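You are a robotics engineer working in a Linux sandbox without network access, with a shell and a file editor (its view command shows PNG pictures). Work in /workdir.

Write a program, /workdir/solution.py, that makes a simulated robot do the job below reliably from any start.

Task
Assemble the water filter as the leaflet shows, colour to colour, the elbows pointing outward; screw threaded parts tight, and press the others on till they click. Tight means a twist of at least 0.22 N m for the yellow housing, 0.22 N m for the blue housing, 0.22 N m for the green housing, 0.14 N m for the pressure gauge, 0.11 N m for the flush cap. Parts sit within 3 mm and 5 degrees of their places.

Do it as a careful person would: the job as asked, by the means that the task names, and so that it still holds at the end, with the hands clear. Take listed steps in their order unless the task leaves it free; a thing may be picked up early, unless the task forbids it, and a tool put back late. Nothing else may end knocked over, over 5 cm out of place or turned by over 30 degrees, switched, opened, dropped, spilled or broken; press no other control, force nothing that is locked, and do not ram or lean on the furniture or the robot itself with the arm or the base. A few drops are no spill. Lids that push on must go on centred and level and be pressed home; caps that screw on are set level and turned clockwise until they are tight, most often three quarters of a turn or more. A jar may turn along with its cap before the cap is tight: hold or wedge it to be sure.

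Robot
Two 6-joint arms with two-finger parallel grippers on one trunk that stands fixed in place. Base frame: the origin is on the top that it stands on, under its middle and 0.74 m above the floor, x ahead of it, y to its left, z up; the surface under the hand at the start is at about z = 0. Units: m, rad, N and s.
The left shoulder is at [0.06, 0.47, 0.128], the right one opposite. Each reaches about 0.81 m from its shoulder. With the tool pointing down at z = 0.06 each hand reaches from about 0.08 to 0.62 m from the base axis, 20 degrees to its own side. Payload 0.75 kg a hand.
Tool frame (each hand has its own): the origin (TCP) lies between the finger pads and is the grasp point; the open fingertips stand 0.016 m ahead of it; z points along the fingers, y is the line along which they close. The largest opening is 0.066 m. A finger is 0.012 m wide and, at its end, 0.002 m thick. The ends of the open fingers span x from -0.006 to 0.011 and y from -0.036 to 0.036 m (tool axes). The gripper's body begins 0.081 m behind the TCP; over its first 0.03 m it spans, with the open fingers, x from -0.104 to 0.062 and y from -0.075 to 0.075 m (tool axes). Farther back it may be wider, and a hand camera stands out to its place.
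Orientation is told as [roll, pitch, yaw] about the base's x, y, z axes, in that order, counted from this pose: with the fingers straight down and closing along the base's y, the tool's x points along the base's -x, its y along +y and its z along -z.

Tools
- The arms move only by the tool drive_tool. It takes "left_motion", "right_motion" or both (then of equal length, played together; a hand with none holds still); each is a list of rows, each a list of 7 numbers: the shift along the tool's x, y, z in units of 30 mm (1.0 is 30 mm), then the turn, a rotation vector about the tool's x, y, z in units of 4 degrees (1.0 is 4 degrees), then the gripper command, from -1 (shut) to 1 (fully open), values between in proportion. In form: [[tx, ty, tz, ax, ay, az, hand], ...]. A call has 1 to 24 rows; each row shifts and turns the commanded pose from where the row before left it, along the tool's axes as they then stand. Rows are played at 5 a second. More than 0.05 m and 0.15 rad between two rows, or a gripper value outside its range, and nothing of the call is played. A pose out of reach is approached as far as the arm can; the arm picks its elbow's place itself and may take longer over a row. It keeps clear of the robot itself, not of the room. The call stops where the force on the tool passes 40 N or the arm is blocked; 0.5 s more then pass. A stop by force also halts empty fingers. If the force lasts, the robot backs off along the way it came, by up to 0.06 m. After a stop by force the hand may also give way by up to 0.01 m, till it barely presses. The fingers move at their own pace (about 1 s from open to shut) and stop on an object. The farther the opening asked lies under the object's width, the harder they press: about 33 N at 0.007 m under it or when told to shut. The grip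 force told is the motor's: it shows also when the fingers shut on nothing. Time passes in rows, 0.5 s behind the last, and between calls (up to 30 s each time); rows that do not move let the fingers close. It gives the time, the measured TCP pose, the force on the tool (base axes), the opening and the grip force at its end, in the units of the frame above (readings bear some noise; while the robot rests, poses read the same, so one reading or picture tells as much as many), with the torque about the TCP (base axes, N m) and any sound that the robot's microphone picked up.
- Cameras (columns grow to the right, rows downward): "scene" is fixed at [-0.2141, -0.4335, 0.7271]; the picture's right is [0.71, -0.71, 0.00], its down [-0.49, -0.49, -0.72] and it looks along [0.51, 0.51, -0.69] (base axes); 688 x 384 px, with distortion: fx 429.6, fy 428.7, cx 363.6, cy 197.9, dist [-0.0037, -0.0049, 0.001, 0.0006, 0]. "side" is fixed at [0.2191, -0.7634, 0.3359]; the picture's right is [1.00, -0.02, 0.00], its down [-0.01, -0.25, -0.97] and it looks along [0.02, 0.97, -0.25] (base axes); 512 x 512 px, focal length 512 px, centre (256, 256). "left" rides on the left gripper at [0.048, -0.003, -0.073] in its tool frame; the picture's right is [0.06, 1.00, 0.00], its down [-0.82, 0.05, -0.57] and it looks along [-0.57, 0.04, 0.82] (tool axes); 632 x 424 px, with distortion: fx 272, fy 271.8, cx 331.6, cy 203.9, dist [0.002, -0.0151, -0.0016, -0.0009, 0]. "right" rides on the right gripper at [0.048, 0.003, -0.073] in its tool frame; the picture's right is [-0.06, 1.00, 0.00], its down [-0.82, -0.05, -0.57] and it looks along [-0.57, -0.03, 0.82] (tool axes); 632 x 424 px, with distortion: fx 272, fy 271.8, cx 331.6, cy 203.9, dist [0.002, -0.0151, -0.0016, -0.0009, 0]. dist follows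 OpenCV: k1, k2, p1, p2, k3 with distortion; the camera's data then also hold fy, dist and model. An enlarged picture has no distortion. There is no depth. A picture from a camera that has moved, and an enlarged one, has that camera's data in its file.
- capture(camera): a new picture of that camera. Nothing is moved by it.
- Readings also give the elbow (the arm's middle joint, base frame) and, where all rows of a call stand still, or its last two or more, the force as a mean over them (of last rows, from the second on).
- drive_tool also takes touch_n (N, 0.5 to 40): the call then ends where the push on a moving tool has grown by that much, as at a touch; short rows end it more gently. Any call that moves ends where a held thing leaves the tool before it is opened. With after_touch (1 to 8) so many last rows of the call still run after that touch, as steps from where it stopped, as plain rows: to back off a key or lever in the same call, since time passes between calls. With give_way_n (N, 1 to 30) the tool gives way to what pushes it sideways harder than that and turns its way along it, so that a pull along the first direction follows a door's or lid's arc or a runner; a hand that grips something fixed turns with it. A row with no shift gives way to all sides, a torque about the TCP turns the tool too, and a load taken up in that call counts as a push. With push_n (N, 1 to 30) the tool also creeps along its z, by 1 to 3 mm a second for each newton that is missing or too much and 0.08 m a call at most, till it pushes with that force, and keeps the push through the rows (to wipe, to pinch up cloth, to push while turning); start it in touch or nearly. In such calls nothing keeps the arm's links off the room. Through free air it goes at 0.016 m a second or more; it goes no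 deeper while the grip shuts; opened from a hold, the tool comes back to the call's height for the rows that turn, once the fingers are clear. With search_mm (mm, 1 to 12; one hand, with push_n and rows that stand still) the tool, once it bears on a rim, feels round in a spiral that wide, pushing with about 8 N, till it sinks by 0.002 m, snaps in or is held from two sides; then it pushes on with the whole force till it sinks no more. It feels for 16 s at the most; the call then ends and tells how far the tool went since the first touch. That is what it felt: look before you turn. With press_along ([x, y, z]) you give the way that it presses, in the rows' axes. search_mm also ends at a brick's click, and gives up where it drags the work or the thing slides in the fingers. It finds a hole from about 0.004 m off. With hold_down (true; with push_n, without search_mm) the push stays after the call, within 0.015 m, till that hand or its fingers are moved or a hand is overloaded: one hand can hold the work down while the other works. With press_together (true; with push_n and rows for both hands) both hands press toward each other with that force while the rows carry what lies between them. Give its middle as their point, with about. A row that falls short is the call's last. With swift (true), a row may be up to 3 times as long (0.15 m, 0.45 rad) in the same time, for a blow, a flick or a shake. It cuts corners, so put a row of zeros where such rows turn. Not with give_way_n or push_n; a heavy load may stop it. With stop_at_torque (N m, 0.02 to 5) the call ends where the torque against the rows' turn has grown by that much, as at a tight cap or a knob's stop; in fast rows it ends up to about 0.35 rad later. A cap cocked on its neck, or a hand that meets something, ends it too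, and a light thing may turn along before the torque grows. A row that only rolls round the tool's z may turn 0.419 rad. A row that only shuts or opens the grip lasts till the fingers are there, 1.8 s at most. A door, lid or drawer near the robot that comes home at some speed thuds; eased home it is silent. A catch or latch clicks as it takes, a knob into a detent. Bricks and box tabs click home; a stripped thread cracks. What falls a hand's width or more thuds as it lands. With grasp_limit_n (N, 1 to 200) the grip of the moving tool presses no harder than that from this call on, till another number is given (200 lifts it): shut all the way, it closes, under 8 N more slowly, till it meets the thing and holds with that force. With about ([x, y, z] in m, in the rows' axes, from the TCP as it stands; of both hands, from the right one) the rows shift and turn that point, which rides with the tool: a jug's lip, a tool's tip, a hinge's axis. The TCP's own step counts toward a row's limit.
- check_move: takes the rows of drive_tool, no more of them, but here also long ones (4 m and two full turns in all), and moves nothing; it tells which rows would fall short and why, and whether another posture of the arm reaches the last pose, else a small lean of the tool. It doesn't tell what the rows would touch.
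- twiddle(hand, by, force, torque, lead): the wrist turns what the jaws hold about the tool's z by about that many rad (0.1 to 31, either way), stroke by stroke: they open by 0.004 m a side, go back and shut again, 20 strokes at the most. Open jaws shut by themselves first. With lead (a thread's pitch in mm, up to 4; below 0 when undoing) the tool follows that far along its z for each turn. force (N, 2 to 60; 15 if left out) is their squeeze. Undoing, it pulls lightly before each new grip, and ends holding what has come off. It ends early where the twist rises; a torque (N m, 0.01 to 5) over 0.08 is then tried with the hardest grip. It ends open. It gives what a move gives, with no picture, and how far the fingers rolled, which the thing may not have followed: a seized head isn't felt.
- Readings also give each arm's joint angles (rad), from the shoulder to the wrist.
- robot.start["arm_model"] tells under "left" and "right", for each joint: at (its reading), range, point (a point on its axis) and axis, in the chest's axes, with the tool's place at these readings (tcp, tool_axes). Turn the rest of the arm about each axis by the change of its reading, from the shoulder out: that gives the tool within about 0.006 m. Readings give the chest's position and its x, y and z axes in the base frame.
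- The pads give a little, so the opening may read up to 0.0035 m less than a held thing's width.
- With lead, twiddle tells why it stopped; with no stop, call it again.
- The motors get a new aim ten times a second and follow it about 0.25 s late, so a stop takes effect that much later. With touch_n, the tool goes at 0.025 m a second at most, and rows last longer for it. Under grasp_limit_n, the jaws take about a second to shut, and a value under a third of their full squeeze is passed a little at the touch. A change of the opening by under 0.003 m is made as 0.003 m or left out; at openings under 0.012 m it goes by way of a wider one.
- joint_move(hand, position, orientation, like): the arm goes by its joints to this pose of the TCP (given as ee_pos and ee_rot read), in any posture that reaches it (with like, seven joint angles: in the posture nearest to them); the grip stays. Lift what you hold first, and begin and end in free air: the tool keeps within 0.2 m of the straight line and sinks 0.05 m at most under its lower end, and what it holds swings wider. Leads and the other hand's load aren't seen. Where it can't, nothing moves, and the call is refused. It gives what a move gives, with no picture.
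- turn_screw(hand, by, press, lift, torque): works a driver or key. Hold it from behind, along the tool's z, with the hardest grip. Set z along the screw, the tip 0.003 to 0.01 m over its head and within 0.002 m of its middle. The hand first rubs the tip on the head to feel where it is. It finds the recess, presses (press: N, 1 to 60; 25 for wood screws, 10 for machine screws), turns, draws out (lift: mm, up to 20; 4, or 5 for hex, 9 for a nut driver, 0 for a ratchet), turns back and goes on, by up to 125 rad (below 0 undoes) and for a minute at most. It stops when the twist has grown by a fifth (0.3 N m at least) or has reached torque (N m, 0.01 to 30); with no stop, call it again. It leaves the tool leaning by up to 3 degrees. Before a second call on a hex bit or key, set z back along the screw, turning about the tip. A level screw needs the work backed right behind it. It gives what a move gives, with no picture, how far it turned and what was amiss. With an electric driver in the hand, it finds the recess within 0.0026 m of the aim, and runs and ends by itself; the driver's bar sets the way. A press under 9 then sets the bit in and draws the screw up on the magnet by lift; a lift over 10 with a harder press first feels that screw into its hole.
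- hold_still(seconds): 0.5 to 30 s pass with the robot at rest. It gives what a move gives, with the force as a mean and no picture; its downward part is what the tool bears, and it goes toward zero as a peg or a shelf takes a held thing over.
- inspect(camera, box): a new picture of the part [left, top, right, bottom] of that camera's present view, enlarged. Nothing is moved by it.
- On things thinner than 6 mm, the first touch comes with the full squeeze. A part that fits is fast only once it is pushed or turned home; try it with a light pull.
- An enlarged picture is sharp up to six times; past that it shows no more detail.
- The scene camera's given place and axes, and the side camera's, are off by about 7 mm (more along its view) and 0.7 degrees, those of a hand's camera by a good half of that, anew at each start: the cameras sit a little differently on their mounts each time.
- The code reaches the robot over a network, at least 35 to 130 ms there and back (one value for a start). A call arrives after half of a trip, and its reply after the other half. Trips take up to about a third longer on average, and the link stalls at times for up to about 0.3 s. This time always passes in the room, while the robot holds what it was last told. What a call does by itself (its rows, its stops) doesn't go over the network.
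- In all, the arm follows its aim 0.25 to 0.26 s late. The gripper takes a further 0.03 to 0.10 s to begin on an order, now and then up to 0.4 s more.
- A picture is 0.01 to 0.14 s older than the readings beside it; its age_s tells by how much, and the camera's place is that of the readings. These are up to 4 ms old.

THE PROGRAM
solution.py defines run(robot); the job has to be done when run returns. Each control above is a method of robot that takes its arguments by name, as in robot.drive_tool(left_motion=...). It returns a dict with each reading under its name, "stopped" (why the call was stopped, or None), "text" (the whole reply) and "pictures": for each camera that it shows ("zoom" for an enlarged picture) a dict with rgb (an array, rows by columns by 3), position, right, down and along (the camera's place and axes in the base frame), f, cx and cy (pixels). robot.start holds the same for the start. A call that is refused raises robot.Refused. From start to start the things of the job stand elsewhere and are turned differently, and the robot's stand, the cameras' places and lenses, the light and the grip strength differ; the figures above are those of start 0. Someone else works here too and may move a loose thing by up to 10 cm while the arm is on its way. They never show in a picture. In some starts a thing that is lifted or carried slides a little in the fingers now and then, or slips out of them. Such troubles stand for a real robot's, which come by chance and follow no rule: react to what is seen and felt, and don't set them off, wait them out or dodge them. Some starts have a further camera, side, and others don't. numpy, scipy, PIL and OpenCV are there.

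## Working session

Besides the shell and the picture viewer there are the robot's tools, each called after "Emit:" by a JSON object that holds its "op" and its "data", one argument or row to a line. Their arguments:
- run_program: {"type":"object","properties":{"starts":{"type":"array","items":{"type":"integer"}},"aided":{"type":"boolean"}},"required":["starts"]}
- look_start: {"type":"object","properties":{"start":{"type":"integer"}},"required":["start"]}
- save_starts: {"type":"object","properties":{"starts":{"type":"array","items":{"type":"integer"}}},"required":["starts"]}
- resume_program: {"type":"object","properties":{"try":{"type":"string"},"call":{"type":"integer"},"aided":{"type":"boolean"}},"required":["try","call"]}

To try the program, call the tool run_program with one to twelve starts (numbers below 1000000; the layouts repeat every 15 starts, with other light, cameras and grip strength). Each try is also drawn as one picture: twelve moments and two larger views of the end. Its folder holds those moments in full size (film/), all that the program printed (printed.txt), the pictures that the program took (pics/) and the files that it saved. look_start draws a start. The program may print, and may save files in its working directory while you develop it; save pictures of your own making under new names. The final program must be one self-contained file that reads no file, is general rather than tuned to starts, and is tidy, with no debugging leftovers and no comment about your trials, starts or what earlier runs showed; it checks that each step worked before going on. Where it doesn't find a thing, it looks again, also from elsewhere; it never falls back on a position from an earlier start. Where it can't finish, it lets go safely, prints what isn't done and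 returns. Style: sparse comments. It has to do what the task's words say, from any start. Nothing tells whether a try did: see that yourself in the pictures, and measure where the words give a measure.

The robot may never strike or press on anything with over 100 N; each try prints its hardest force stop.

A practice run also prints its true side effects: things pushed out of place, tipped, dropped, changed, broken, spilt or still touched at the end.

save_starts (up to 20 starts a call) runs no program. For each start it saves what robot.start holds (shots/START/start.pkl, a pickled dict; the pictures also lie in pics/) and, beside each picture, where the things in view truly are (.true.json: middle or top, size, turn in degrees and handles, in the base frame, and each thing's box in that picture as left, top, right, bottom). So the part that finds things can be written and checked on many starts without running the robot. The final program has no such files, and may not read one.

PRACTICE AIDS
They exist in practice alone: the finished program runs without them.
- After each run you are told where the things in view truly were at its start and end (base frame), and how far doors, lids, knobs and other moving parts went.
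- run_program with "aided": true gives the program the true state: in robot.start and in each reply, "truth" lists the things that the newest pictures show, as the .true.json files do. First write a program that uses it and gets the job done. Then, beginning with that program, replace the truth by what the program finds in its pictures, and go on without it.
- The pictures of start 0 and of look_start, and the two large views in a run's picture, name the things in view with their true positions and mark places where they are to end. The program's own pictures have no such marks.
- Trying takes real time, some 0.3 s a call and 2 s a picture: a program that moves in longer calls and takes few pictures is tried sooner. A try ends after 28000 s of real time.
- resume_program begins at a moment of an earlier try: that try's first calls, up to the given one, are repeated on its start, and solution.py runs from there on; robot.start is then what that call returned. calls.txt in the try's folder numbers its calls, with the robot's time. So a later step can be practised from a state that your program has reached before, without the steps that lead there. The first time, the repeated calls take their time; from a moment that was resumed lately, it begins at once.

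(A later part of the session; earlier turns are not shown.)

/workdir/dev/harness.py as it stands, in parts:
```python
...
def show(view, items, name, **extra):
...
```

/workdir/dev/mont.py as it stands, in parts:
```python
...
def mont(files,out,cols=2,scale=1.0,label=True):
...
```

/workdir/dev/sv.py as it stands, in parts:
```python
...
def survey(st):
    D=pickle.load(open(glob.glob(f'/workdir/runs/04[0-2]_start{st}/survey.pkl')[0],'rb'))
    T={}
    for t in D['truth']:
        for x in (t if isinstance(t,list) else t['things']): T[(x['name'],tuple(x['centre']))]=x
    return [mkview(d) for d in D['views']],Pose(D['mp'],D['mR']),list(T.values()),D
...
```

```bash
cd /workdir && cat src/40_parts.py src/50_space.py src/60_bench.py
```

```text
class Lathe:
    """A turned piece: (radius, height) corners in mm from foot to top, each with the colour of the face after it."""

    def __init__(self, corners, pose=Pose()):
        self.corners = np.array([c[:2] for c in corners]) / 1000
        self.colours, self.pose = [c[2] for c in corners], pose
        self.faces = unit(np.diff(self.corners, axis=0))
        self.normals = self.faces[:, ::-1] * [1, -1]

    def contains(self, points):
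        local = self.pose.inv(points)
        radius, inside = np.hypot(local[..., 0], local[..., 1]), np.zeros(points.shape[:-1], bool)
        for (r0, z0), (r1, z1) in zip(self.corners, self.corners[1:]):
            if z1 > z0:
                inside |= (local[..., 2] > z0) & (local[..., 2] <= z1) & (radius < r0 + (r1 - r0) * (local[..., 2] - z0) / (z1 - z0) - 3e-4)
        return inside & (local[..., 2] > self.corners[0, 1] + 3e-4) & (local[..., 2] < self.corners[-1, 1] - 3e-4)

    def edges(self, eye):
        eye, R = self.pose.inv(eye), self.pose.R.T
        usable = [c is not None for c in self.colours]
        for i, (r, z) in enumerate(self.corners[1:-1]):
            count = int(np.clip(r * 6000, 28, 72))
            out = heading(np.arange(count) * 2 * np.pi / count)
            points = r * out + Z * z
            normals = [n[0] * out + n[1] * Z for n in self.normals[i:i + 2]]
            seen = [((eye - points) * n).sum(1) > 0 for n in normals]
            convex = self.faces[i + 1] @ self.normals[i] < -0.1
            for k in (0, 1):
                if usable[i + k]:
                    face = self.faces[i + k] * (1 - 2 * k)
                    other = self.colours[i + 1 - k]
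                    rim = seen[k] & (~seen[1 - k] & convex | seen[1 - k] & (other != self.colours[i + k]) & (k == 0 or not usable[i]))
                    yield self.pose(points[rim]), np.cross(Z, out[rim]) @ R, (face[0] * out[rim] + face[1] * Z) @ R, self.colours[i + k]
        for i, (nr, nz) in enumerate(self.normals):
            (r, z), length = self.corners[i], norm(self.corners[i + 1] - self.corners[i])
            cosine = (nr * r + nz * (z - eye[2])) / (nr * np.hypot(*eye[:2]) + 1e-12)
            if usable[i] and abs(cosine) < 1 and length > 0.0035:
                for out in heading(bearing(eye) + np.arccos(cosine) * np.array([1, -1])):
                    face = self.faces[i, 0] * out + self.faces[i, 1] * Z
                    points = r * out + Z * z + np.arange(0.001, length - 0.0005, 0.0015)[:, None] * face
                    yield self.pose(points), np.tile(face @ R, (len(points), 1)), np.tile((nr * out + nz * Z) @ R, (len(points), 1)), self.colours[i]


class Washer:
    def __init__(self, inner, outer, thickness, colour):
        self.radii, self.thickness, self.colour = (inner, outer), thickness, colour

    def contains(self, points):
        return np.zeros(points.shape[:-1], bool)

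    def edges(self, eye):
        out = heading(np.arange(72) * np.pi / 36)
        core, along = np.mean(self.radii) * out + Z * 0.002, np.cross(Z, out)
        for side in (1, -1):
            outward = side * unit(np.cross(along, eye - core))
            wide = np.sign((outward * out).sum(1))[:, None] * out * np.diff(self.radii)
            yield core + (wide + np.sign(outward[:, 2:]) * Z * self.thickness) / 2, along, outward, self.colour


class Block:
    """A box with rounded edges."""

    def __init__(self, centre, half, rounding, colour):
        self.centre, self.half, self.rounding, self.colour = np.array(centre), np.array(half), rounding, colour

    def contains(self, points):
        return np.linalg.norm(np.maximum(np.abs(points - self.centre) - self.half + self.rounding, 0), axis=-1) < self.rounding - 3e-4

    def edges(self, eye):
        core, axes = self.half - self.rounding, np.eye(3)
        for i in range(3):
            for a, b in ((a * axes[i - 1], b * axes[i - 2]) for a in (1, -1) for b in (1, -1)):
                corner = self.centre + (a + b) * core
                outward = unit(np.cross(axes[i], eye - corner))
                outward *= np.sign(outward @ (a + b))
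                if min(outward @ a, outward @ b) > 0:
                    points = corner + self.rounding * outward + np.arange(-core[i], core[i], 0.0012)[:, None] * axes[i]
                    yield points, np.tile(axes[i], (len(points), 1)), np.tile(outward, (len(points), 1)), self.colour


class Shape:
    """A part's looks and how it is held. Its origin is the middle of its foot; a spout or blade lies along x."""

    def __init__(self, pieces, colour, radius, height, hold, width=None, boxes=None, period=0, sway=0.06, ease=0.35):
        self.pieces, self.colour, self.radius, self.height, self.hold = pieces, colour, radius, height, hold
        self.width, self.period, self.sway, self.ease = width or 2 * radius, period, sway, ease
        self.opening = min(MAX_OPEN, self.width + 0.02)
        self.boxes = boxes or [((0, 0, 0), (0, 0, height), radius)]
        self.skin = np.concatenate([circles(swell, np.linspace(low[2], high[2], 2 + int((high[2] - low[2]) / 0.025))) + (x, 0, 0)
                                    for low, high, swell in self.boxes for x in {low[0], high[0]}])

    def __call__(self, eye):
        outline = Outline()
        for piece in self.pieces:
            for points, along, outward, colour in piece.edges(eye):
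                if len(points):
                    ray = points[:, None] + np.r_[1:12, 12:110:4][:, None] / 1000 * unit(eye - points)[:, None]
                    covered = np.any([other.contains(ray).any(1) for other in self.pieces], axis=0)
                    outline.add(points, along, outward, colour, keep=~covered)
        return outline

    def hand(self, yaw, lean, aside=0.0):
        """The tool's pose, in the part's frame, for a grip."""
        return Pose(Z * self.hold + heading(yaw) * 0.003 * (lean < 0), tool_axes(yaw, lean)) @ Pose(Y * aside - PAD)


def cartridge(c):
    band = {'yellow': 'white', 'blue': 'black', 'green': None}[c]
    body = Lathe([(0, 0, c), (15.9, 0, c), (15.9, 20.5, band), (15.9, 39.7, c), (15.9, 69.8, band), (15.9, 86, c), (15.9, 95, c),
                  (12.8, 100, c), (0, 100, c)])
    return Shape([body], c, 0.016, 0.1, 0.042, ease=0.1)


def housing(c):
    cap = Lathe([(0, 99, c), (26.6, 99, c), (26.6, 111.3, c), (24.6, 115.8, c), (0, 115.8, c)])
    nipple = Lathe([(0, 116, None), (4, 116, 'white'), (4, 124.8, 'white'), (3, 125.8, 'white'), (0, 125.8, None)])
    boxes = [((0, 0, 0), (0, 0, 0.116), 0.027), ((0, 0, 0.116), (0, 0, 0.126), 0.004)]
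    return Shape([cap, nipple], c, 0.027, 0.126, 0.107, boxes=boxes, sway=0.004, ease=0.05)


def elbow(c):
    spout = Lathe([(0, 9, c), (6.4, 9, c), (6.4, 20.3, None), (5.8, 20.3, 'white'), (5.8, 23.8, 'white'), (0, 23.8, None)],
                  Pose(Z * 0.027, turn(Y * np.pi / 2)))
    body = Lathe([(0, 0, c), (11.6, 0, c), (11.6, 17, c), (10.5, 17, c), (10.5, 33.8, c), (8.4, 37, c), (0, 37, c)])
    boxes = [((0, 0, 0), (0, 0, 0.037), 0.012), ((0.017, 0, 0.02), (0.017, 0, 0.034), 0.008)]
    return Shape([body, spout], c, 0.012, 0.037, 0.025, 0.021, boxes, 2 * np.pi, 0.03)


def knob(c, radius, height, bevel, hold):
    corners = [(0, 0), (radius, 0), (radius, height - bevel), (radius - bevel, height), (0, height)]
    return Shape([Lathe([(*corner, c) for corner in corners])], c, radius / 1000, height / 1000, hold, sway=0.02)


def gauge():
    body = Lathe([(0, 0, None), (12, 0, None), (12, 15, None), (20, 15, None), (20, 32, None), (18, 32, 'white'), (0, 32, None)])
    return Shape([body], 'white', 0.02, 0.032, 0.024, sway=0.02)


def tap():
    hub = Lathe([(0, 0, 'black'), (11.7, 0, 'black'), (11.7, 16.2, 'black'), (0, 16.2, None)])
    blade = Block((0, 0, 0.0231), (0.0197, 0.0058, 0.0069), 0.003, 'black')
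    boxes = [((0, 0, 0), (0, 0, 0.017), 0.012), ((-0.015, 0, 0.017), (0.015, 0, 0.03), 0.006)]
    return Shape([hub, blade], 'black', 0.012, 0.03, 0.026, 0.012, boxes, np.pi, 0.03)


RING = Shape([Washer(0.0221, 0.0274, 0.0031, 'black')], 'black', 0.0275, 0.004, 0.0045, 0.005)
SHAPES = {'seal ring': RING, 'vent cap': knob('red', 8.7, 17, 1.7, 0.011), 'flush cap': knob('grey', 12.7, 22, 3.2, 0.013),
          'pressure gauge': gauge(), 'tap grip': tap(), 'orange elbow': elbow('orange'), 'teal elbow': elbow('teal')}
for _colour in NECKS:
    SHAPES[_colour + ' cartridge'], SHAPES[_colour + ' housing'] = cartridge(_colour), housing(_colour)


class Part:
    def __init__(self, name, pose=None):
        self.name, self.shape, self.pose, self.seat = name, SHAPES[name], pose, None


def finger_points(opening):
    """Corners of both fingers in the tool's frame."""
    sections = [(0.0065, 0, 0.003, TIP + 0.0005), (0.018, 0.002, 0.017, -0.014), (0.03, 0.004, 0.026, -0.046), (0.025, 0.004, 0.028, -0.075)]
    one = np.array([(s * half, opening / 2 + y, z) for half, *ys, z in sections for y in ys for s in (1, -1)])
    return one, one * [1, -1, 1]


def solid(pose, low, high, radius=0.0):
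    """A box between two corners, swollen sideways by a radius."""
    return pose @ Pose(np.add(low, high) / 2), np.subtract(high, low) / 2, radius


def post(pose, radius, low, high):
    return solid(pose, (0, 0, low), (0, 0, high), radius)


def lattice(xs, ys, zs):
    return np.array([(x, y, z) for x in xs for y in ys for z in zs])


PALM = np.concatenate([lattice((-0.02, 0, 0.02), np.linspace(-0.076, 0.076, 15), [-0.081]),
                       lattice((-0.02, 0.02), (-0.076, -0.055, 0.055, 0.076), [-0.098]),
                       lattice((-0.035, 0.035), np.linspace(-0.035, 0.035, 5), [-0.094]),
                       lattice((0.04, 0.062), np.linspace(-0.02, 0.02, 4), (-0.074, -0.097)),
                       lattice(np.linspace(-0.117, -0.045, 7), (-0.026, -0.009, 0.009, 0.026), [-0.102]),
                       lattice([-0.12], (-0.026, 0, 0.026), (-0.125, -0.15)), circles(0.04, (-0.12, -0.15, -0.18, -0.21), 10)])


def hand_points(opening):
    """The hand's surface in the tool's frame; the last eight points are the fingertips."""
    sections = np.array([finger.reshape(4, 4, 3) for finger in finger_points(opening)]).transpose(1, 0, 2, 3).reshape(4, 8, 3)
    edges = [np.linspace(sections[i], sections[i - 1], 3, endpoint=False).reshape(-1, 3) for i in (3, 2, 1)]
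    return np.concatenate([PALM, *edges, sections[0]])


class Space:
    """Obstacles. Fingertips may come close to the first few, which things stand on."""

    def __init__(self, floors, others):
        frames, self.halves, self.radii = zip(*floors, *others)
        self.axes = np.concatenate([f.R for f in frames], 1)
        self.origins = np.concatenate([f.p @ f.R for f in frames])
        self.floors = len(floors)

    def gaps(self, points):
        x, y, z = (np.abs(points @ self.axes - self.origins).reshape(len(points), -1, 3) - self.halves).transpose(2, 0, 1)
        side = np.hypot(np.maximum(x, 0), np.maximum(y, 0)) + np.minimum(np.maximum(x, y), 0) - self.radii
        return np.hypot(np.maximum(side, 0), np.maximum(z, 0)) + np.minimum(np.maximum(side, z), 0)

    def clearance(self, tool, points):
        gaps = self.gaps(tool(points))
        gaps[-24:, :self.floors] += 0.012
        return gaps.min()

    def route(self, arm, goal, points):
        """Joint places to a pose by the lowest way that is clear."""
        start, best = arm.tool, (-1, None)
        ends = [self.clearance(pose, points) for pose in (start, goal)]
        for level, back in [(level, back) for level in (0, 0.12, 0.17, 0.21, 0.25, 0.29, 0.33) for back in (0, 0.08)]:
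            first, last = [arm.within_reach(p.moved(Z * max(0, level - p.p[2])), p.p * [1, 1, 0] + Z * max(level, p.p[2])) for p in (start, goal)]
            if first is None or last is None:
                continue
            stops = [arm.joints_for(first), arm.joints_for(last)]
            if back:
                middle = arm.tool_at(np.mean(stops, 0))
                stops.insert(1, arm.joints_for(middle.moved(back * unit(arm.chain.shoulder * [0, 1, 0] + 0.2 * X - middle.p * [1, 1, 0]))))
            way = arm.line(first) if level > start.p[2] else []
            way += [q for a, b in zip([(way or [arm.q])[-1]] + stops[1:], stops[1:]) for q in arm.swing(a, b)]
            way += arm.line(goal, start=last) if level > goal.p[2] else []
            if min(arm.chain.slack(q) for q in way) < -0.09:
                continue
            poses = [arm.tool_at(q) for q in way]
            wanted = [min(0.022, *(gap + 0.25 * norm((pose.p - end.p)[:2]) - 0.002 for gap, end in zip(ends, (start, goal)))) for pose in poses]
            spare = min(self.clearance(pose, points) - gap for pose, gap in zip(poses, wanted))
            if spare >= 0:
                return way
            best = max(best, (spare, way), key=lambda option: option[0])
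        if best[0] < -0.012:
            raise Trouble('no clear way')
        return best[1]


class Bench:
    """What is known of the work place, and the looking that keeps it so."""
    SIGHT = unit(np.array([0, -0.3, 1]))

    def __init__(self, robot):
        self.robot = robot
        self.arms = [Arm(robot, side) for side in SIDES]
        for arm in self.arms:
            arm.mount = arm.told.inv @ View(robot.start['pictures'][arm.side]).pose
            arm.white = None
        self.calibration = Calibration(self.arms)
        self.parts, self.leaflet, self.rack = [], None, None

    @property
    def manifold(self):
        return self.calibration.manifold

    def body(self):
        """The mast and the arms' feet, with most of the margin that the robot keeps to them."""
        feet = [post(Pose(arm.chain.shoulder * [1, 1, 0]), radius, 0, top) for arm in self.arms for radius, top in ((0.098, 0.078), (0.058, 0.135))]
        return [post(Pose(X * 0.012, turn(-Y * 0.3)), 0.02, 0, 0.8), post(Pose(), 0.04, 0, 0.07), *feet]

    def space(self, without=()):
        floors = [solid(Pose(), (-1, -1, -0.1), (1, 1, 0))]
        others = self.body()
        if not self.parts:
            others.append(solid(Pose(), (-1, -1, 0), (1, 1, 0.135)))
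        if self.manifold:
            floors.append(solid(self.manifold, (-0.098, -0.152, 0), (0.046, 0.152, DECK)))
            floors += [post(self.manifold @ Pose((*place, DECK)), 0.022, 0, 0.0135) for place in NECKS.values()]
            floors += [post(self.manifold @ Pose((*place, DECK)), 0.004, 0, 0.013) for place in PORTS.values()]
        if self.rack:
            floors.append(solid(self.rack, (-0.135, -0.026, 0), (0.135, 0.026, 0.027)))
        if self.leaflet:
            others.append(solid(self.leaflet, (0, -0.215, 0), (0.15, 0.215, 0.3)))
        for part in self.parts:
            if part.pose and part not in without:
                (floors if part.seat or part.shape is RING else others).extend(solid(part.pose, *box) for box in part.shape.boxes)
        return Space(floors, others)

    def on_rack(self, pose):
        return bool(self.rack) and (np.abs(self.rack.inv(pose.p) - Z * 0.027) < (0.14, 0.03, 0.012)).all()

    def travel(self, arm, goal, without=(), load=np.zeros((0, 3))):
        for _ in range(4):
            near = norm(goal.p - arm.tool.p) < 0.012 and norm(goal.R - arm.tool.R) < 0.1
            arm.follow(arm.line(goal) if near else self.space(without).route(arm, goal, np.r_[load, hand_points(max(arm.width, arm.opening))]))
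            if norm(goal.p - arm.tool.p) < 0.004:
                return
        if norm(goal.p - arm.tool.p) > 0.008:
            raise Trouble('the hand does not get there')

    def park(self, arm):
        home = Pose(arm.chain.shoulder + [0.24, 0.02 * arm.sign, 0.17], DOWN)
        if norm(home.p - arm.tool.p) > 0.03:
            self.travel(arm, home)

    def viewpoint(self, arm, target, yaw, lean, height):
        """A pose at about that height from which the hand's camera sees the target; yaw counts from the arm's direction."""
        R = tool_axes(bearing(target - arm.chain.shoulder) + yaw, lean)
        for raised in height + np.arange(0, 0.2, 0.02):
            sight = R @ arm.mount.R @ self.SIGHT
            camera = R @ arm.mount.p
            pose = arm.within_reach(Pose(target + sight * (raised + camera[2] - target[2]) / sight[2] - camera, R), target)
            if pose and self.space().clearance(pose, hand_points(MAX_OPEN)) > 0.025:
                return pose
        return None

    def picture(self, arm):
        view = View(self.robot.capture(camera=arm.side)['pictures'][arm.side], arm.white)
        view.pose = arm.tool @ arm.mount
        for finger in finger_points(arm.opening):
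            for section in (0, 4, 8):
                view.hide(arm.tool(finger[section:section + 8]))
        return view

    def calibrate(self, arm, view, guess):
        balance_on_deck(view, guess)
        fit = Fit(view, lambda eye: DISCS, guess, [0.01] * 3 + [0.05] * 3, (10, 5, 2, 2), view.pose.p)
        if fit.count < 90 or fit.share < 0.5:
            return False
        arm.white, camera = view.white, fit.pose.inv @ view.pose
        self.calibration.add(arm, camera, fit.information)
        view.pose = self.manifold @ camera
        return True

    def find_manifold(self):
        for name in ('scene', 'side'):
            found = name in self.robot.start['pictures'] and search_manifold(View(self.robot.capture(camera=name)['pictures'][name]))
            if found:
                return found
        raise Trouble('the manifold was not found')

    def start_up(self):
        for arm in self.arms:
            self.park(arm)
        found = self.find_manifold()
        self.calibration.manifold = Pose(found.p * [1, 1, 0], turn(Z * bearing(found.R[:, 0])))
        views = []
        for arm in self.arms:
            known = 0
            for yaw, lean, height in ((0, 0.2, 0.26), (1.3, 0.1, 0.2), (0.6, 0.55, 0.18), (0, 0, 0.17), (-0.6, 0.55, 0.18), (-1.3, 0.1, 0.2), (-0.5, -0.2, 0.24)):
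                pose = self.viewpoint(arm, self.manifold((-0.03, 0.04 * arm.sign, DECK)), yaw * arm.sign, lean, height)
                if pose:
                    self.travel(arm, pose)
                    view = self.picture(arm)
                    guess = self.manifold if known >= 2 else search_manifold(view)
                    before = view.pose
                    ok = bool(guess) and self.calibrate(arm, view, guess)
                    known += ok
                    log(arm.side, ok, pose.p, view.pose.minus(before) * 1000)
                    views.append((arm, view, arm.q, 'cal'))
            for x, y, yaw, lean in ((0.12, 0.12, 0, 0), (0.3, 0.2, 0, -0.2), (0.5, 0.14, 0, 0.1), (0.6, 0.05, 0.5, 0.5), (0.48, 0.36, 0, 0), (0.36, 0.3, 1.2, 0), (0.26, 0.38, 0, -0.2), (0.12, 0.3, 0, -0.2), (0.2, 0.25, -1.2, 0)):
                pose = self.viewpoint(arm, np.array([x, y * arm.sign, 0.03]), yaw * arm.sign, lean, 0.25)
                log(arm.side, x, y, pose and pose.p)
                if pose:
                    self.travel(arm, pose)
                    views.append((arm, self.picture(arm), arm.q, 'survey'))
            self.park(arm)
        return views
```

```bash
cd /workdir && cat src/70_plan.py src/80_job.py
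```

```text
class Seat:
    """Where a part ends. entry: how far above that its foot meets the pin; passing: what it has to get over first."""

    def __init__(self, label, name, place, entry, height=0.0, yaw=0.0, twist=0.0, passing=0.0, base=None):
        self.label, self.name, self.entry, self.twist, self.base = label, name, entry, twist, base
        self.local, self.passing = Pose((*place, DECK + height), turn(Z * yaw)), max(passing, entry)
        self.part, self.done = None, False


def leaflet_steps():
    housings = [Seat(c + ' housing', c + ' housing', p, 0.008, 0.004, twist=0.22, passing=0.096) for c, p in NECKS.items()]
    return [*(Seat(f'seal ring on the {c} neck', 'seal ring', p, 0.012) for c, p in NECKS.items()),
            *(Seat(c + ' cartridge', c + ' cartridge', p, 0.018) for c, p in NECKS.items()),
            *housings,
            *(Seat('vent cap on the ' + h.name, 'vent cap', h.local.p[:2], 0.01, 0.12, base=h) for h in housings),
            Seat('flush cap', 'flush cap', PORTS['grey'], 0.012, twist=0.11),
            Seat('pressure gauge', 'pressure gauge', PORTS['white'], 0.012, twist=0.14),
            Seat('tap grip', 'tap grip', PORTS['black'], 0.013),
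            Seat('orange elbow', 'orange elbow', PORTS['orange'], 0.013, yaw=np.pi / 2),
            Seat('teal elbow', 'teal elbow', PORTS['teal'], 0.013, yaw=-np.pi / 2)]


class Leg:
    """One carry: the arm, its pose in the part's frame, and the part's pose at the end."""

    def __init__(self, arm, hand, target, lean):
        self.arm, self.hand, self.target, self.lean = arm, hand, target, lean


class Planner:
    """Chooses arm, grip and turn for a part, by way of a free spot on the table where one carry won't do."""
    LEANS = (0, 0.15, 0.3, 0.45, 0.6)
    YAWS = np.arange(24) * np.pi / 12

    def __init__(self, bench, part):
        self.bench, self.part, self.shape, self.space = bench, part, part.shape, bench.space([part])
        self.points, self.body, self.allowed = hand_points(self.shape.opening), Space([], bench.body()), {}

    def cost(self, arm, tool, rise=0.03):
        q = arm.joints_for(tool)
        if min(arm.chain.slack(q), arm.chain.slack(arm.joints_for(tool.moved(Z * rise)))) < 0:
            return np.inf
        gap = min(self.space.clearance(tool.moved(Z * up), self.points) for up in (0, 0.025, 0.06))
        if gap < 0.002:
            return np.inf
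        margin = self.body.clearance(tool, self.points)
        if margin < 0.028:
            if q.tobytes() not in self.allowed:
                self.allowed[q.tobytes()] = arm.allows(tool)
            if not self.allowed[q.tobytes()]:
                return np.inf
        return (max(0, 0.018 - gap) / 0.008) ** 2 + (max(0, 0.028 - margin) / 0.005) ** 2 + 0.1 * q[5] ** 2 + 0.6 * q[3] ** 2

    def grips(self, final):
        """Each way to hold the part: its offset, and the turns about the part that come to the same grip."""
        if self.shape is RING:
            return [(aside, self.YAWS) for aside in (0.0255, -0.0255)]
        if self.shape.period > np.pi:
            return [(0, [middle + off]) for middle in (np.pi, 0)[:2 - final] for off in (0, 0.3, -0.3)]
        return [(0, [0, np.pi] if self.shape.period else self.YAWS)]

    def best_turn(self, arm, pose, yaws, lean, aside):
        if self.shape is RING and self.bench.on_rack(pose):
            yaws = bearing(self.bench.rack.R[:, 1]) - bearing(pose.R[:, 0]) + np.array([0, np.pi])
        return min((self.cost(arm, pose @ self.shape.hand(yaw, lean, aside)), yaw) for yaw in yaws)

    def stroke(self, arm, pose, lean):
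        """The first yaw and the length of the longest clockwise turn that the hand can make on the part."""
        first = bearing(pose.p - arm.chain.shoulder) - bearing(pose.R[:, 0])
        best, run = (0, 0), 0
        for yaw in first + np.arange(-2.7, 2.71, 0.1):
            run = run + 1 if self.cost(arm, pose @ self.shape.hand(yaw, lean), 0.015) < 2.5 + 0.1 * (yaw - first) ** 2 else 0
            best = max(best, ((run - 1) * 0.1, yaw))
        return best[1], best[0]

    def leg(self, arm, lean, pose, target, aside, yaws, end):
        cost, yaw = self.best_turn(arm, pose, yaws, lean, aside)
        return cost, Leg(arm, self.shape.hand(yaw, lean, aside), target @ Pose(R=turn(Z * (end - yaw))), lean)

    def endings(self, seat):
        """Each way to hold the part at its seat, with its cost."""
        target = self.bench.manifold @ seat.local
        for arm in self.bench.arms:
            for lean in self.LEANS:
                for aside, yaws in self.grips(True):
                    if seat.twist:
                        yaw, length = self.stroke(arm, target, lean)
                        cost = 3 / length ** 2 if length > 0.7 else np.inf
                    else:
                        cost, yaw = self.best_turn(arm, target.moved(Z * seat.entry * (self.shape is RING)), yaws, lean, aside)
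                    if cost < np.inf:
                        yield cost + (lean / self.shape.ease) ** 2, arm, lean, target, aside, yaws, yaw

    def last_leg(self, endings, pose):
        best = (np.inf, None)
        for cost, arm, lean, *rest in endings:
            if cost < best[0]:
                more, leg = self.leg(arm, lean, pose, *rest)
                best = min(best, (cost + more, leg), key=first_item)
        return best

    def spots(self, arms):
        """Free places on the table, those that the arms reach best first."""
        grid = lattice(np.arange(0.1, 0.53, 0.02), np.arange(-0.36, 0.37, 0.02), [0.01])
        room = self.space.gaps(grid)[:, 1:].min(1) - self.shape.radius
        far = sum(np.maximum(np.linalg.norm((grid - arm.chain.shoulder)[:, :2], axis=1) - 0.47, 0) for arm in arms)
        cost = far / 0.05 + np.maximum(0.065 - room, 0) / 0.015 + 2 * np.linalg.norm(grid - self.part.pose.p, axis=1)
        found = []
        for spot in grid[room > 0.025][np.argsort(cost[room > 0.025])] * [1, 1, 0]:
            if len(found) < 5 and all(norm(spot - other) > 0.05 for other in found):
                found.append(spot)
        return found

    def plan(self, seat):
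        endings = sorted(self.endings(seat), key=first_item)
        if not endings:
            raise Trouble('no hand gets to its seat')
        best = self.last_leg(endings, self.part.pose)
        log('   direct', best[0], [(round(e[0], 2), e[1].side, e[2]) for e in endings[:4]])
        if best[0] > endings[0][0] + 2:
            starts = [(self.best_turn(arm, self.part.pose, yaws, lean, aside), arm, lean, aside, yaws)
                      for arm in self.bench.arms for lean in (*self.LEANS, -0.4) for aside, yaws in self.grips(False)]
            starts = sorted(((cost + 4 * lean ** 2, yaw, arm, lean, *rest) for (cost, yaw), arm, lean, *rest in starts), key=first_item)
            for spot in self.spots([starts[0][2], endings[0][1]]):
                for pose in (Pose(spot, turn(Z * yaw)) for yaw in (self.YAWS[::3] if self.shape.period else [0])):
                    after = 2 + self.last_leg(endings[:6], pose)[0]
                    for cost, yaw, arm, lean, aside, yaws in starts:
                        if after + cost < best[0]:
                            more, end = self.best_turn(arm, pose, yaws, lean, aside)
                            leg = Leg(arm, self.shape.hand(yaw, lean, aside), pose @ Pose(R=turn(Z * (end - yaw))), lean)
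                            best = min(best, (after + cost + more, leg), key=first_item)
        if best[1] is None or best[0] == np.inf:
            raise Trouble('no hand gets a grip on it')
        log('   plan', best[0], best[1].arm.side, best[1].lean, best[1].target.p * 1000)
        return best[1]


class Job:
    PITCH = 0.002

    def __init__(self, bench):
        self.bench, self.seats = bench, leaflet_steps()
        self.arm = self.part = self.grip = None

    def use(self, arm):
        for other in self.bench.arms:
            if other is not arm:
                self.bench.park(other)
        self.arm = arm

    def holding(self):
        return abs(self.arm.opening - self.part.shape.width + 0.001) < min(0.005, 0.6 * self.part.shape.width)

    def see(self, spread=0.005, rise=0.0015):
        """Measures the part where it stands."""
        part, view = self.part, self.bench.picture(self.arm)
        spreads = [spread, spread, rise, 1e-4, 1e-4, 0.2 if part.shape.period else 1e-4]
        fit = Fit(view, part.shape, part.pose, spreads, (12, 6, 3, 2))
        log('   see', fit.pose.minus(part.pose) * 1000, fit.count, fit.share); dbg(view, part, fit.pose, 'see')
        if fit.count < 15 or fit.share < 0.25:
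            raise Trouble('it is not where it was')
        part.pose = fit.pose

    def see_in_hand(self, seat=None):
        """Measures the part in the fingers and, near its seat, the hand against the manifold."""
        arm, shape, bench = self.arm, self.part.shape, self.bench
        if not self.holding():
            raise Trouble('it is not in the fingers')
        view, tool = bench.picture(arm), arm.tool
        spreads = [0.003, 0.0007, 0.003, min(0.008, shape.sway), shape.sway, 0.1 if shape.period else 1e-4]
        fit = Fit(view, shape, tool @ self.grip, spreads, (12, 6, 3, 2), tool(PAD), tool.R)
        log('   in hand', (tool.inv @ fit.pose).minus(self.grip) * 1000, fit.count, fit.share)
        if fit.count < 12 or fit.share < 0.2:
            dbg(view, self.part, fit.pose, 'lost')
            raise Trouble('it has slid in the fingers')
        self.grip = tool.inv @ fit.pose
        extra = []
        if seat:
            base = seat.base.part if seat.base else None
            for other in bench.parts:
                if other is self.part or other.pose and other.shape is not RING and not base:
                    view.hide((fit.pose if other is self.part else other.pose)(other.shape.skin))
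            looks, pose = (base.shape, base.pose) if base else (lambda eye: DISCS, bench.manifold)
            mark = Fit(view, looks, pose, [0.002] * 3 + [0.003] * 3, (6, 3, 2), tool.p)
            log('   fix', (pose @ mark.pose.inv @ tool).minus(tool) * 1000, mark.count, mark.share)
            extra = mark.pose(np.array(looks(mark.pose.inv(view.pose.p)).points))
            if mark.count >= 15:
                arm.fix = (pose @ mark.pose.inv @ tool).minus(arm.chain.pose(arm.q + arm.offsets))
        dbg(view, self.part, fit.pose, 'hand', extra)

    def close_on(self, hand):
        """Brings the open fingers down round the part and shuts them."""
        arm, part = self.arm, self.part
        arm.width = part.shape.opening
        up = Z * (part.shape.height - part.shape.hold + 0.025)
        for _ in range(3):
            hover = (part.pose @ hand).moved(up)
            self.bench.travel(arm, arm.within_reach(hover, hover(PAD)) or hover)
            self.see()
            if norm((part.pose @ hand)(PAD) + up - arm.tool(PAD)) < 0.006:
                break
        arm.lower(part.pose @ hand, PAD, 0.002)
        self.see(0.002)
        if norm((part.pose @ hand)(PAD) - arm.tool(PAD)) > 0.0018:
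            arm.lower(part.pose @ hand, PAD, 0.0012)
        arm.jaws(0)
        found = hand.inv.nudged((arm.tool.inv @ part.pose).minus(hand.inv) * [1, 0, 1, 0, 1, part.shape.period > np.pi])
        log('   shut', arm.opening * 1000, found.minus(hand.inv) * 1000)
        self.grip = found
        if not self.holding():
            raise Trouble('the fingers missed it')

    def take(self, leg):
        self.use(leg.arm)
        self.arm.fix = np.zeros(6)
        self.close_on(leg.hand)
        self.arm.move(self.arm.tool.moved(Z * 0.02), 0.01)
        self.see_in_hand()

    def at(self, target, rise=0.0):
        return target.moved(Z * rise) @ self.grip.inv

    def carry(self, target, rise):
        goal = self.at(target, rise)
        self.bench.travel(self.arm, self.arm.within_reach(goal, goal(self.grip.p)) or goal, [self.part], self.grip(self.part.shape.skin))

    def let_go(self, pose):
        arm, shape = self.arm, self.part.shape
        arm.relax()
        arm.jaws(0.014 if shape is RING else shape.opening)
        self.part.pose, self.grip = pose, None
        arm.move(arm.tool.moved(Z * (shape.height - shape.hold + 0.025)), 0.012)

    def set_down(self, target):
        self.carry(target, 0.02)
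        self.see_in_hand()
        self.arm.move(self.at(target, -0.002), 0.004, touching=True)
        pose = self.arm.tool @ self.grip
        self.let_go(Pose(pose.p * [1, 1, 0], turn(Z * bearing(pose.R[:, 0]))))

    def height(self, target):
        return self.arm.tool(self.grip.p)[2] - target.p[2]

    def enter(self, seat, target):
        """Lowers the part onto its pin or neck; gives the place to aim at."""
        arm = self.arm
        self.carry(target, seat.passing + 0.02)
        self.see_in_hand(seat)
        if seat.passing > seat.entry:
            above = self.at(target, seat.passing + 0.006)
            arm.move(arm.within_reach(above, above(self.grip.p)) or above, 0.005)
            arm.move(self.at(target, seat.passing - 0.012), 0.004, touching=True)
            if self.height(target) > seat.passing - 0.005:
                raise Trouble('it does not go over the cartridge')
        for attempt in range(8):
            aim = target.moved(heading(attempt * 2.4) * 0.001 * (attempt > 1))
            arm.move(self.at(aim, seat.entry + 0.012), 0.008)
            self.see_in_hand(seat)
            arm.lower(self.at(aim, seat.entry + 0.003), self.grip.p)
            if self.part.shape is RING:
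                return aim
            arm.move(self.at(aim, seat.entry - 0.006), 0.002, touching=True, rest=1)
            log('   touch', (arm.tool(self.grip.p) - target.p) * 1000, arm.force, tr(self.part.name))
            if self.height(target) < seat.entry - 0.0025 or seat.twist:
                return aim
        raise Trouble('it does not go on')

    def press(self, aim):
        arm = self.arm
        out = unit((aim.p - arm.chain.shoulder) * [1, 1, 0])
        pushes = [(force, 0, 0) for force in (4, 9, 14, 19, 24, 29)]
        pushes += [(31, *shift) for shift in ((3, 0), (-3, 0), (6, 0), (-6, 0), (0, 8), (0, -8), (0, 0))]
        arm.heard = ''
        for force, ahead, aside in pushes:
            shift = (ahead * out + aside * np.cross(Z, out)) / 1000
            arm.push(arm.joints_for(self.at(aim.moved(shift), 0.002)), self.grip.p, force)
            log('   push', force, ahead, aside, (arm.tool(self.grip.p) - aim.p) * 1000, arm.force, arm.heard)
            if 'snap' in arm.heard or 'click' in arm.heard:
                return True
        return False

    def turn(self, start, centre, angle, force=0, **options):
        """Turns the hand clockwise from a pose about an upright axis, following the thread; False at a stop."""
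        parts = np.linspace(0, angle, 2 + int(abs(angle) / 0.12))[1:]
        way = [start.spun(centre, -Z * part).moved(-Z * max(part, 0) * self.PITCH / (2 * np.pi)) for part in parts]
        way = map(self.arm.joints_for, way)
        return self.arm.follow([q + force * self.arm.give(q, PAD) for q in way], **options)

    def tighten(self, centre, twist):
        """Winds the wrist up in small steps with the hardest grip; True once the part bears the twist."""
        arm = self.arm
        arm.jaws(0)
        start, lead = arm.tool, arm.aim - arm.q
        for angle in np.arange(1, 11) * 0.015:
            arm.command([arm.joints_for(start.spun(centre, -Z * angle)) + lead], rest=1)
            log('   tighten', angle, arm.twist, (arm.tool.minus(start)[5] + angle) * 1000)
            if arm.twist > twist and arm.tool.minus(start)[5] + angle > 0.025:
                return True
        return False

    def screw(self, seat, aim, lean):
        arm, part, home = self.arm, self.part, self.bench.manifold @ seat.local
        yaw, length = Planner(self.bench, part).stroke(arm, home, lean)
        hand, rise = part.shape.hand(yaw, lean), min(self.height(home), seat.entry)
        start = self.at(aim, rise)
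        log('   stroke', yaw, length)
        for _ in range(int(40 / length)):
            arm.jaws(0, 0.5 / part.shape.width)
            if not self.holding():
                raise Trouble('the fingers missed it')
            self.grip = arm.tool.inv @ home.moved(Z * rise)
            free = self.turn(start, home.p, length, 3, touching=True, stop_at_torque=0.18)
            log('   turned', free, arm.twist, (arm.tool(self.grip.p) - home.p) * 1000, tr(part.name))
            if (not free or arm.twist > 0.2) and self.tighten(home.p, 0.15 + 1.5 * seat.twist):
                return True
            rise = np.clip(self.height(home), 0, rise)
            arm.relax()
            arm.jaws(part.shape.opening)
            start = home.moved(Z * rise) @ hand
            done = (bearing(start.R[:, 1]) - bearing(arm.tool.R[:, 1]) + 0.3) % (2 * np.pi) - 0.3
            self.turn(start.spun(home.p, -Z * done), home.p, -done)
            arm.lower(start, PAD, 0.001, 0.006)
        return False

    def fit(self, seat):
        home = self.bench.manifold @ seat.local
        loose = [part for part in self.bench.parts if part.name == seat.name and not part.seat]
        self.part = part = min(loose, key=lambda p: norm(p.pose.p - home.p))
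        for _ in range(3):
            leg = Planner(self.bench, part).plan(seat)
            self.take(leg)
            if norm(leg.target.p - home.p) < 0.001:
                break
            self.set_down(leg.target)
        aim = self.enter(seat, leg.target)
        ok = part.shape is RING or (self.screw(seat, aim, leg.lean) if seat.twist else self.press(aim))
        self.let_go(leg.target)
        self.see(0.003, 0.004)
        log('   END', seat.label, ok, (part.pose.p - home.p) * 1000, tr(part.name))
        part.pose, part.seat, seat.part, seat.done = leg.target, seat, part, True
```

```bash
cd /workdir && for f in dev/harness.py dev/exp.py dev/e1.py dev/e5.py dev/e6.py dev/sv.py dev/lib.py dev/mk.sh dev/last.sh dev/mont.py; do echo "### $f"; cat $f; done; ls runs | tail -20; df -h . | tail -1
```

```text
### dev/harness.py


import pickle, io, os, sys, time as _time
LOG = open('log.txt', 'w', buffering=1)
np.set_printoptions(suppress=True, linewidth=200, precision=4)
def log(*a):
    print('[%d]' % SPY.n, *[np.round(x, 2) if isinstance(x, (np.ndarray, float)) else x for x in a], file=LOG)
class Spy:
    def __init__(s, r): s.r = r; s.n = 0; s.start = r.start; s.Refused = r.Refused; s.truth = r.start.get('truth'); s.last = r.start; s.all = []
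    def __getattr__(s, k):
        f = getattr(s.r, k)
        def g(**kw):
            out = f(**kw); s.n += 1
            if out.get('truth'): s.truth = out['truth']; s.all.append(s.truth)
            if 't' in out: s.last = out
            extra = [l for l in out['text'].split('\n') if l.strip() and 'joints allow' not in l and not l.startswith(('t:', 'left_', 'right_', 'chest', 'truth', 'stops so far'))] if k not in ('capture', 'inspect', 'check_move') else []
            if extra or out.get('stopped'): log('   ', k, out.get('stopped') or '', ' | '.join(extra)[:400])
            return out
        return g
class _P(pickle.Pickler):
    def persistent_id(s, o):
        if isinstance(o, Spy): return ('spy', 0)
        if isinstance(o, type) and globals().get(o.__name__) is o and o.__module__ == __name__: return ('cls', o.__name__)
        if isinstance(o, Shape): return ('shape', [k for k, v in SHAPES.items() if v is o][0])
class _U(pickle.Unpickler):
    def persistent_load(s, p): return SPY if p[0] == 'spy' else globals()[p[1]] if p[0] == 'cls' else SHAPES[p[1]]
def save(obj, name=None):
    with open(name or 'state_%d.pkl' % SPY.n, 'wb') as f: _P(f).dump((SPY.n, obj))
    if not name: log('saved')
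def load(path, n=None):
    SPY.n, obj = _U(open('/workdir/runs/' + path, 'rb')).load(); SPY.n = n or SPY.n; return obj
def spy(robot):
    global SPY; SPY = Spy(robot); return SPY
def things():
    t = SPY.truth; return t if isinstance(t, list) else t['things']
def tpose(t):
    y = np.radians(t['yaw']) + {'orange elbow': np.pi, 'tap grip': np.pi / 2}.get(t['name'], 0)
    return Pose([*t['centre'][:2], t['foot_top_z'][0]], turn(Z * y))
def zoom(cam, P, size):
    c = SPY.cams[cam]; d = np.array(P) - c['position']; z = d @ c['along']
    u, v = c['cx'] + c['f'] * (d @ c['right']) / z, c['cy'] + c['f'] * (d @ c['down']) / z
    H, W = c['rgb'].shape[:2]; h = size * c['f'] / z / 2; w = h * W / H
    u = np.clip(u, w, W - w); v = np.clip(v, h, H - h)
    r = SPY.inspect(camera=cam, box=[int(max(0, u - w)), int(max(0, v - h)), int(min(W, u + w)), int(min(H, v + h))]); log('zoom', cam); return r
def show(view, items, name, **extra):
    im = np.clip(view.image * 215, 0, 255).astype(np.uint8)[..., ::-1].copy()
    im[view.hidden > .5] = im[view.hidden > .5] * .7 + np.array([40, 0, 40])
    for P, col in items:
        if len(P):
            for u in np.round(view.project(np.array(P))).astype(int):
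                if 0 <= u[0] < im.shape[1] and 0 <= u[1] < im.shape[0]: im[u[1], u[0]] = col
    cv2.imwrite('v%04d_%s.png' % (SPY.n, name), im)
    with open('v%04d_%s.pkl' % (SPY.n, name), 'wb') as f: pickle.dump(dict(raw=np.clip(view.raw,0,255).astype(np.uint8), white=view.white, p=view.pose.p, R=view.pose.R, hidden=view.hidden.astype(np.uint8), focal=view.focal, centre=view.centre, **extra), f)

### dev/exp.py

def tr(name):
    if not SPY.truth: return ''
    L = [t for t in things() if t['name'] == name]
    if len(L) > 1 and JOB: L = [min(L, key=lambda t: norm(np.array(t['centre']) - JOB.arm.tool.p))]
    return [(t['centre'], t['yaw'], t['tilt']) for t in L]
JOB = None
def dbg(view, part, pose, tag, extra=()):
    P = part.shape(pose.inv(view.pose.p)).points
    show(view, [(pose(np.array(P)) if len(P) else [], (255, 0, 255)), (extra, (0, 255, 0))], tag, part=part.name, pp=pose.p, pR=pose.R)
def resume(robot, path, n=None):
    global JOB
    spy(robot); JOB, SPY.cams = load(path, n)
    for a in JOB.bench.arms: a.read(robot.start)
    return JOB
def go(job, until=99):
    for seat in job.seats[:until]:
        if not seat.done:
            log('STEP', seat.label)
            job.fit(seat); save((job, SPY.cams))
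### dev/e1.py
def run(robot):
    global JOB
    spy(robot); b, T, SPY.cams = load('011_start6/state_34.pkl')
    for a in b.arms:
        a.heard = ''; a.read(robot.start); a.leads = np.array([-a.FRICTION, a.FRICTION])
    b.parts = [Part(t['name'], tpose(t) @ Pose(-X * .006 * ('elbow' in t['name']))) for t in T] + [Part('flush cap', Pose([.175, .412, 0]))]
    r = [p for p in b.parts if p.name == 'seal ring']
    b.rack = Pose(r[1].pose.p * [1, 1, 0], turn(Z * bearing(r[0].pose.p - r[2].pose.p)))
    JOB = Job(b); go(JOB)
### dev/e5.py
def press(self, aim):
    arm, part = self.arm, self.part
    save((self, SPY.cams, aim), 'scr_%d.pkl' % SPY.n)
    arm.heard = ''
    for force in (4, 8):
        arm.push(arm.joints_for(self.at(aim, 0.002)), self.grip.p, force)
        log('   push', force, (arm.tool(self.grip.p) - aim.p) * 1000, arm.force, arm.heard, tr(part.name))
    R = arm.tool.R
    self.let_go(aim); arm.jaws(0, 15)
    top = Pose(aim.p + Z * (part.shape.height + .004), R) @ Pose(-Z * TIP)
    arm.lower(top.moved(Z * .003), Z * TIP, 0.001)
    for force in (4, 8, 12, 16, 20, 24, 28, 32, 35):
        arm.push(arm.joints_for(top), Z * TIP, force)
        log('   top', force, (arm.tool(Z * TIP) - aim.p) * 1000, arm.force, arm.heard, tr(part.name))
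        if 'snap' in arm.heard: break
    arm.relax(); arm.move(top.moved(Z * .01))
    return True
def run(robot):
    job = resume(robot, '038_start6/state_810.pkl'); Job.press = press
    go(job)
### dev/e6.py
def run(robot):
    b = Bench(spy(robot)); V = b.start_up()
    out = [dict(side=a.side, kind=k, raw=np.clip(v.raw, 0, 255).astype(np.uint8), white=v.white, p=v.pose.p, R=v.pose.R, p2=(a.tool_at(q) @ a.mount).p, R2=(a.tool_at(q) @ a.mount).R,
                hidden=v.hidden.astype(np.uint8), focal=v.focal, centre=v.centre) for a, v, q, k in V]
    scene = robot.capture(camera='scene')['pictures']['scene']
    pickle.dump(dict(views=out, mp=b.manifold.p, mR=b.manifold.R, truth=SPY.all, scene=scene, start={k: v for k, v in robot.start.items() if k != 'pictures'}), open('survey.pkl', 'wb'))
    for a in b.arms: log(a.side, a.offsets * 1000, a.leads * 1000)
### dev/sv.py
import sys; sys.path.insert(0,'/workdir/dev')
from lib import *
def mkview(d):
    v=View.__new__(View); v.raw=d['raw'].astype(np.float32); v.size=np.array(v.raw.shape[1::-1]); v.focal,v.centre=d['focal'],d['centre']
    v.balance(d['white']); v.hidden=d['hidden'].astype(np.float32)
    v.pose=Pose(d['p'],d['R']) if 'p2' not in d else Pose(d['p2'],d['R2']); v.kind=d.get('kind'); v.side=d.get('side'); return v
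def survey(st):
    D=pickle.load(open(glob.glob(f'/workdir/runs/04[0-2]_start{st}/survey.pkl')[0],'rb'))
    T={}
    for t in D['truth']:
        for x in (t if isinstance(t,list) else t['things']): T[(x['name'],tuple(x['centre']))]=x
    return [mkview(d) for d in D['views']],Pose(D['mp'],D['mR']),list(T.values()),D
def tpose(t):
    y=np.radians(t['yaw'])+{'orange elbow':np.pi,'tap grip':np.pi/2}.get(t['name'],0)
    return Pose([*t['centre'][:2],t['foot_top_z'][0]],turn(Z*y))@Pose(-X*.006*('elbow' in t['name']))
if __name__=='__main__':
    out=[]
    for st in map(int,sys.argv[1:]):
        V,M,T,D=survey(st)
        print(st,len(V),[(t['centre'],round(norm(np.array(t['centre'][:2])-(.06,.47)),3)) for t in T if t['name']=='flush cap'])
        G=lattice(np.arange(.72,-.1,-.002),np.arange(.56,-.56,-.002),[0.02]).reshape(410,560,3)
        S=0;W=0
        for v in V:
            px=v.project(G); w=v.free(px); S=S+v.sample(v.image,px)*w[...,None]; W=W+w
        im=np.clip(S/np.maximum(W,1)[...,None]*215,0,255).astype(np.uint8)[...,::-1].copy(); im[W<3]//=2; out.append(im)
    mont(out,'/workdir/pics/m.png',2)
### dev/lib.py
import glob,pickle,json,sys,time
for f in sorted(glob.glob('/workdir/src/[1-8]*.py')): exec(compile(open(f).read(),f,'exec'))
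np.set_printoptions(suppress=True,linewidth=200,precision=4)
from mont import mont
class Fake:
    def __init__(s,start): s.start=start
def show(view,items=(),scale=1,box=None):
    im=np.clip(view.image*215,0,255).astype(np.uint8)[...,::-1].copy()
    im[view.hidden>.5]=im[view.hidden>.5]*.6+np.array([60,0,60])
    if scale!=1: im=cv2.resize(im,None,fx=scale,fy=scale,interpolation=cv2.INTER_CUBIC)
    for P,col in items:
        if len(P):
            for u in view.project(np.array(P)):
                u=((u+.5)*scale).astype(int)
                if 0<=u[0]<im.shape[1] and 0<=u[1]<im.shape[0]: im[u[1],u[0]]=col; cv2.circle(im,(int(u[0]),int(u[1])),1 if scale>1.4 else 0,col,-1)
    if box is not None: b=(np.array(box)*scale).astype(int);im=im[b[1]:b[3],b[0]:b[2]]
    return im
### dev/mk.sh
#!/bin/bash
# usage: mk.sh testfile  -> solution.py = src parts + testfile
cd /workdir; cat src/[1-8]*.py "$@" > solution.py; python3 -m py_compile solution.py && echo built $(wc -l < solution.py)
### dev/last.sh
#!/bin/bash
cd /workdir; d=$(ls -d runs/* | tail -1); echo $d; cut -c1-${1:-260} $d/log.txt; ls $d | grep -E '^v.*png' | tr '\n' ' '
### dev/mont.py
import sys,cv2,numpy as np
def mont(files,out,cols=2,scale=1.0,label=True):
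    ims=[]
    for f in files:
        i=cv2.imread(f) if isinstance(f,str) else f
        if scale!=1: i=cv2.resize(i,None,fx=scale,fy=scale,interpolation=cv2.INTER_AREA if scale<1 else cv2.INTER_CUBIC)
        if label and isinstance(f,str): cv2.putText(i,f.split('/')[-1][:-4],(3,12),0,0.45,(0,255,255),1)
        ims.append(i)
    h=max(i.shape[0] for i in ims);w=max(i.shape[1] for i in ims)
    rows=(len(ims)+cols-1)//cols
    o=np.zeros((rows*h,cols*w,3),np.uint8)
    for k,i in enumerate(ims): o[k//cols*h:k//cols*h+i.shape[0],k%cols*w:k%cols*w+i.shape[1]]=i
    cv2.imwrite(out,o)
if __name__=='__main__':
    mont(sys.argv[3:],'/workdir/pics/m.png',int(sys.argv[1]),float(sys.argv[2]))
035_start6
036_start6
037_start6
038_start6
039_start6
040_start0
041_start1
041_start2
041_start3
041_start4
041_start5
041_start6
041_start7
042_start10
042_start11
042_start12
042_start13
042_start14
042_start8
042_start9
/dev/vda        252G  3.3G   78G   4% /
```

```bash
cd /workdir && cat > dev/s1.py <<'E'
from sv import *
V,M,T,D=survey(int(sys.argv[1]))
for t in T: print(t['name'],t['centre'],t['yaw'])
mont([show(v) for v in V if v.kind=='survey'],'/workdir/pics/m.png',4,0.7)
print([ (v.side,v.kind) for v in V])
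E
cd dev && python3 s1.py 4
```

```text
seal ring [0.445, 0.124, 0.029] -93.0
seal ring [0.44, 0.036, 0.029] -93.0
seal ring [0.436, -0.052, 0.029] -93.0
yellow cartridge [0.516, 0.308, 0.05] -56.0
yellow housing [0.413, -0.29, 0.063] -59.0
vent cap [0.178, -0.155, 0.009] -88.0
blue cartridge [0.382, 0.419, 0.05] -112.0
blue housing [0.435, -0.158, 0.063] -64.0
vent cap [0.207, -0.216, 0.009] -75.0
green cartridge [0.403, 0.246, 0.05] -118.0
green housing [0.311, -0.192, 0.063] -85.0
vent cap [0.149, -0.273, 0.009] -57.0
orange elbow [0.337, 0.238, 0.019] 174.0
teal elbow [0.273, 0.341, 0.019] -7.0
tap grip [0.209, 0.29, 0.015] 27.0
pressure gauge [0.144, 0.337, 0.016] -117.0
[('left', 'cal'), ('left', 'cal'), ('left', 'cal'), ('left', 'cal'), ('left', 'cal'), ('left', 'cal'), ('left', 'cal'), ('left', 'survey'), ('left', 'survey'), ('left', 'survey'), ('left', 'survey'), ('left', 'survey'), ('left', 'survey'), ('left', 'survey'), ('left', 'survey'), ('left', 'survey'), ('right', 'cal'), ('right', 'cal'), ('right', 'cal'), ('right', 'cal'), ('right', 'cal'), ('right', 'cal'), ('right', 'cal'), ('right', 'survey'), ('right', 'survey'), ('right', 'survey'), ('right', 'survey'), ('right', 'survey'), ('right', 'survey'), ('right', 'survey'), ('right', 'survey'), ('right', 'survey')]
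```

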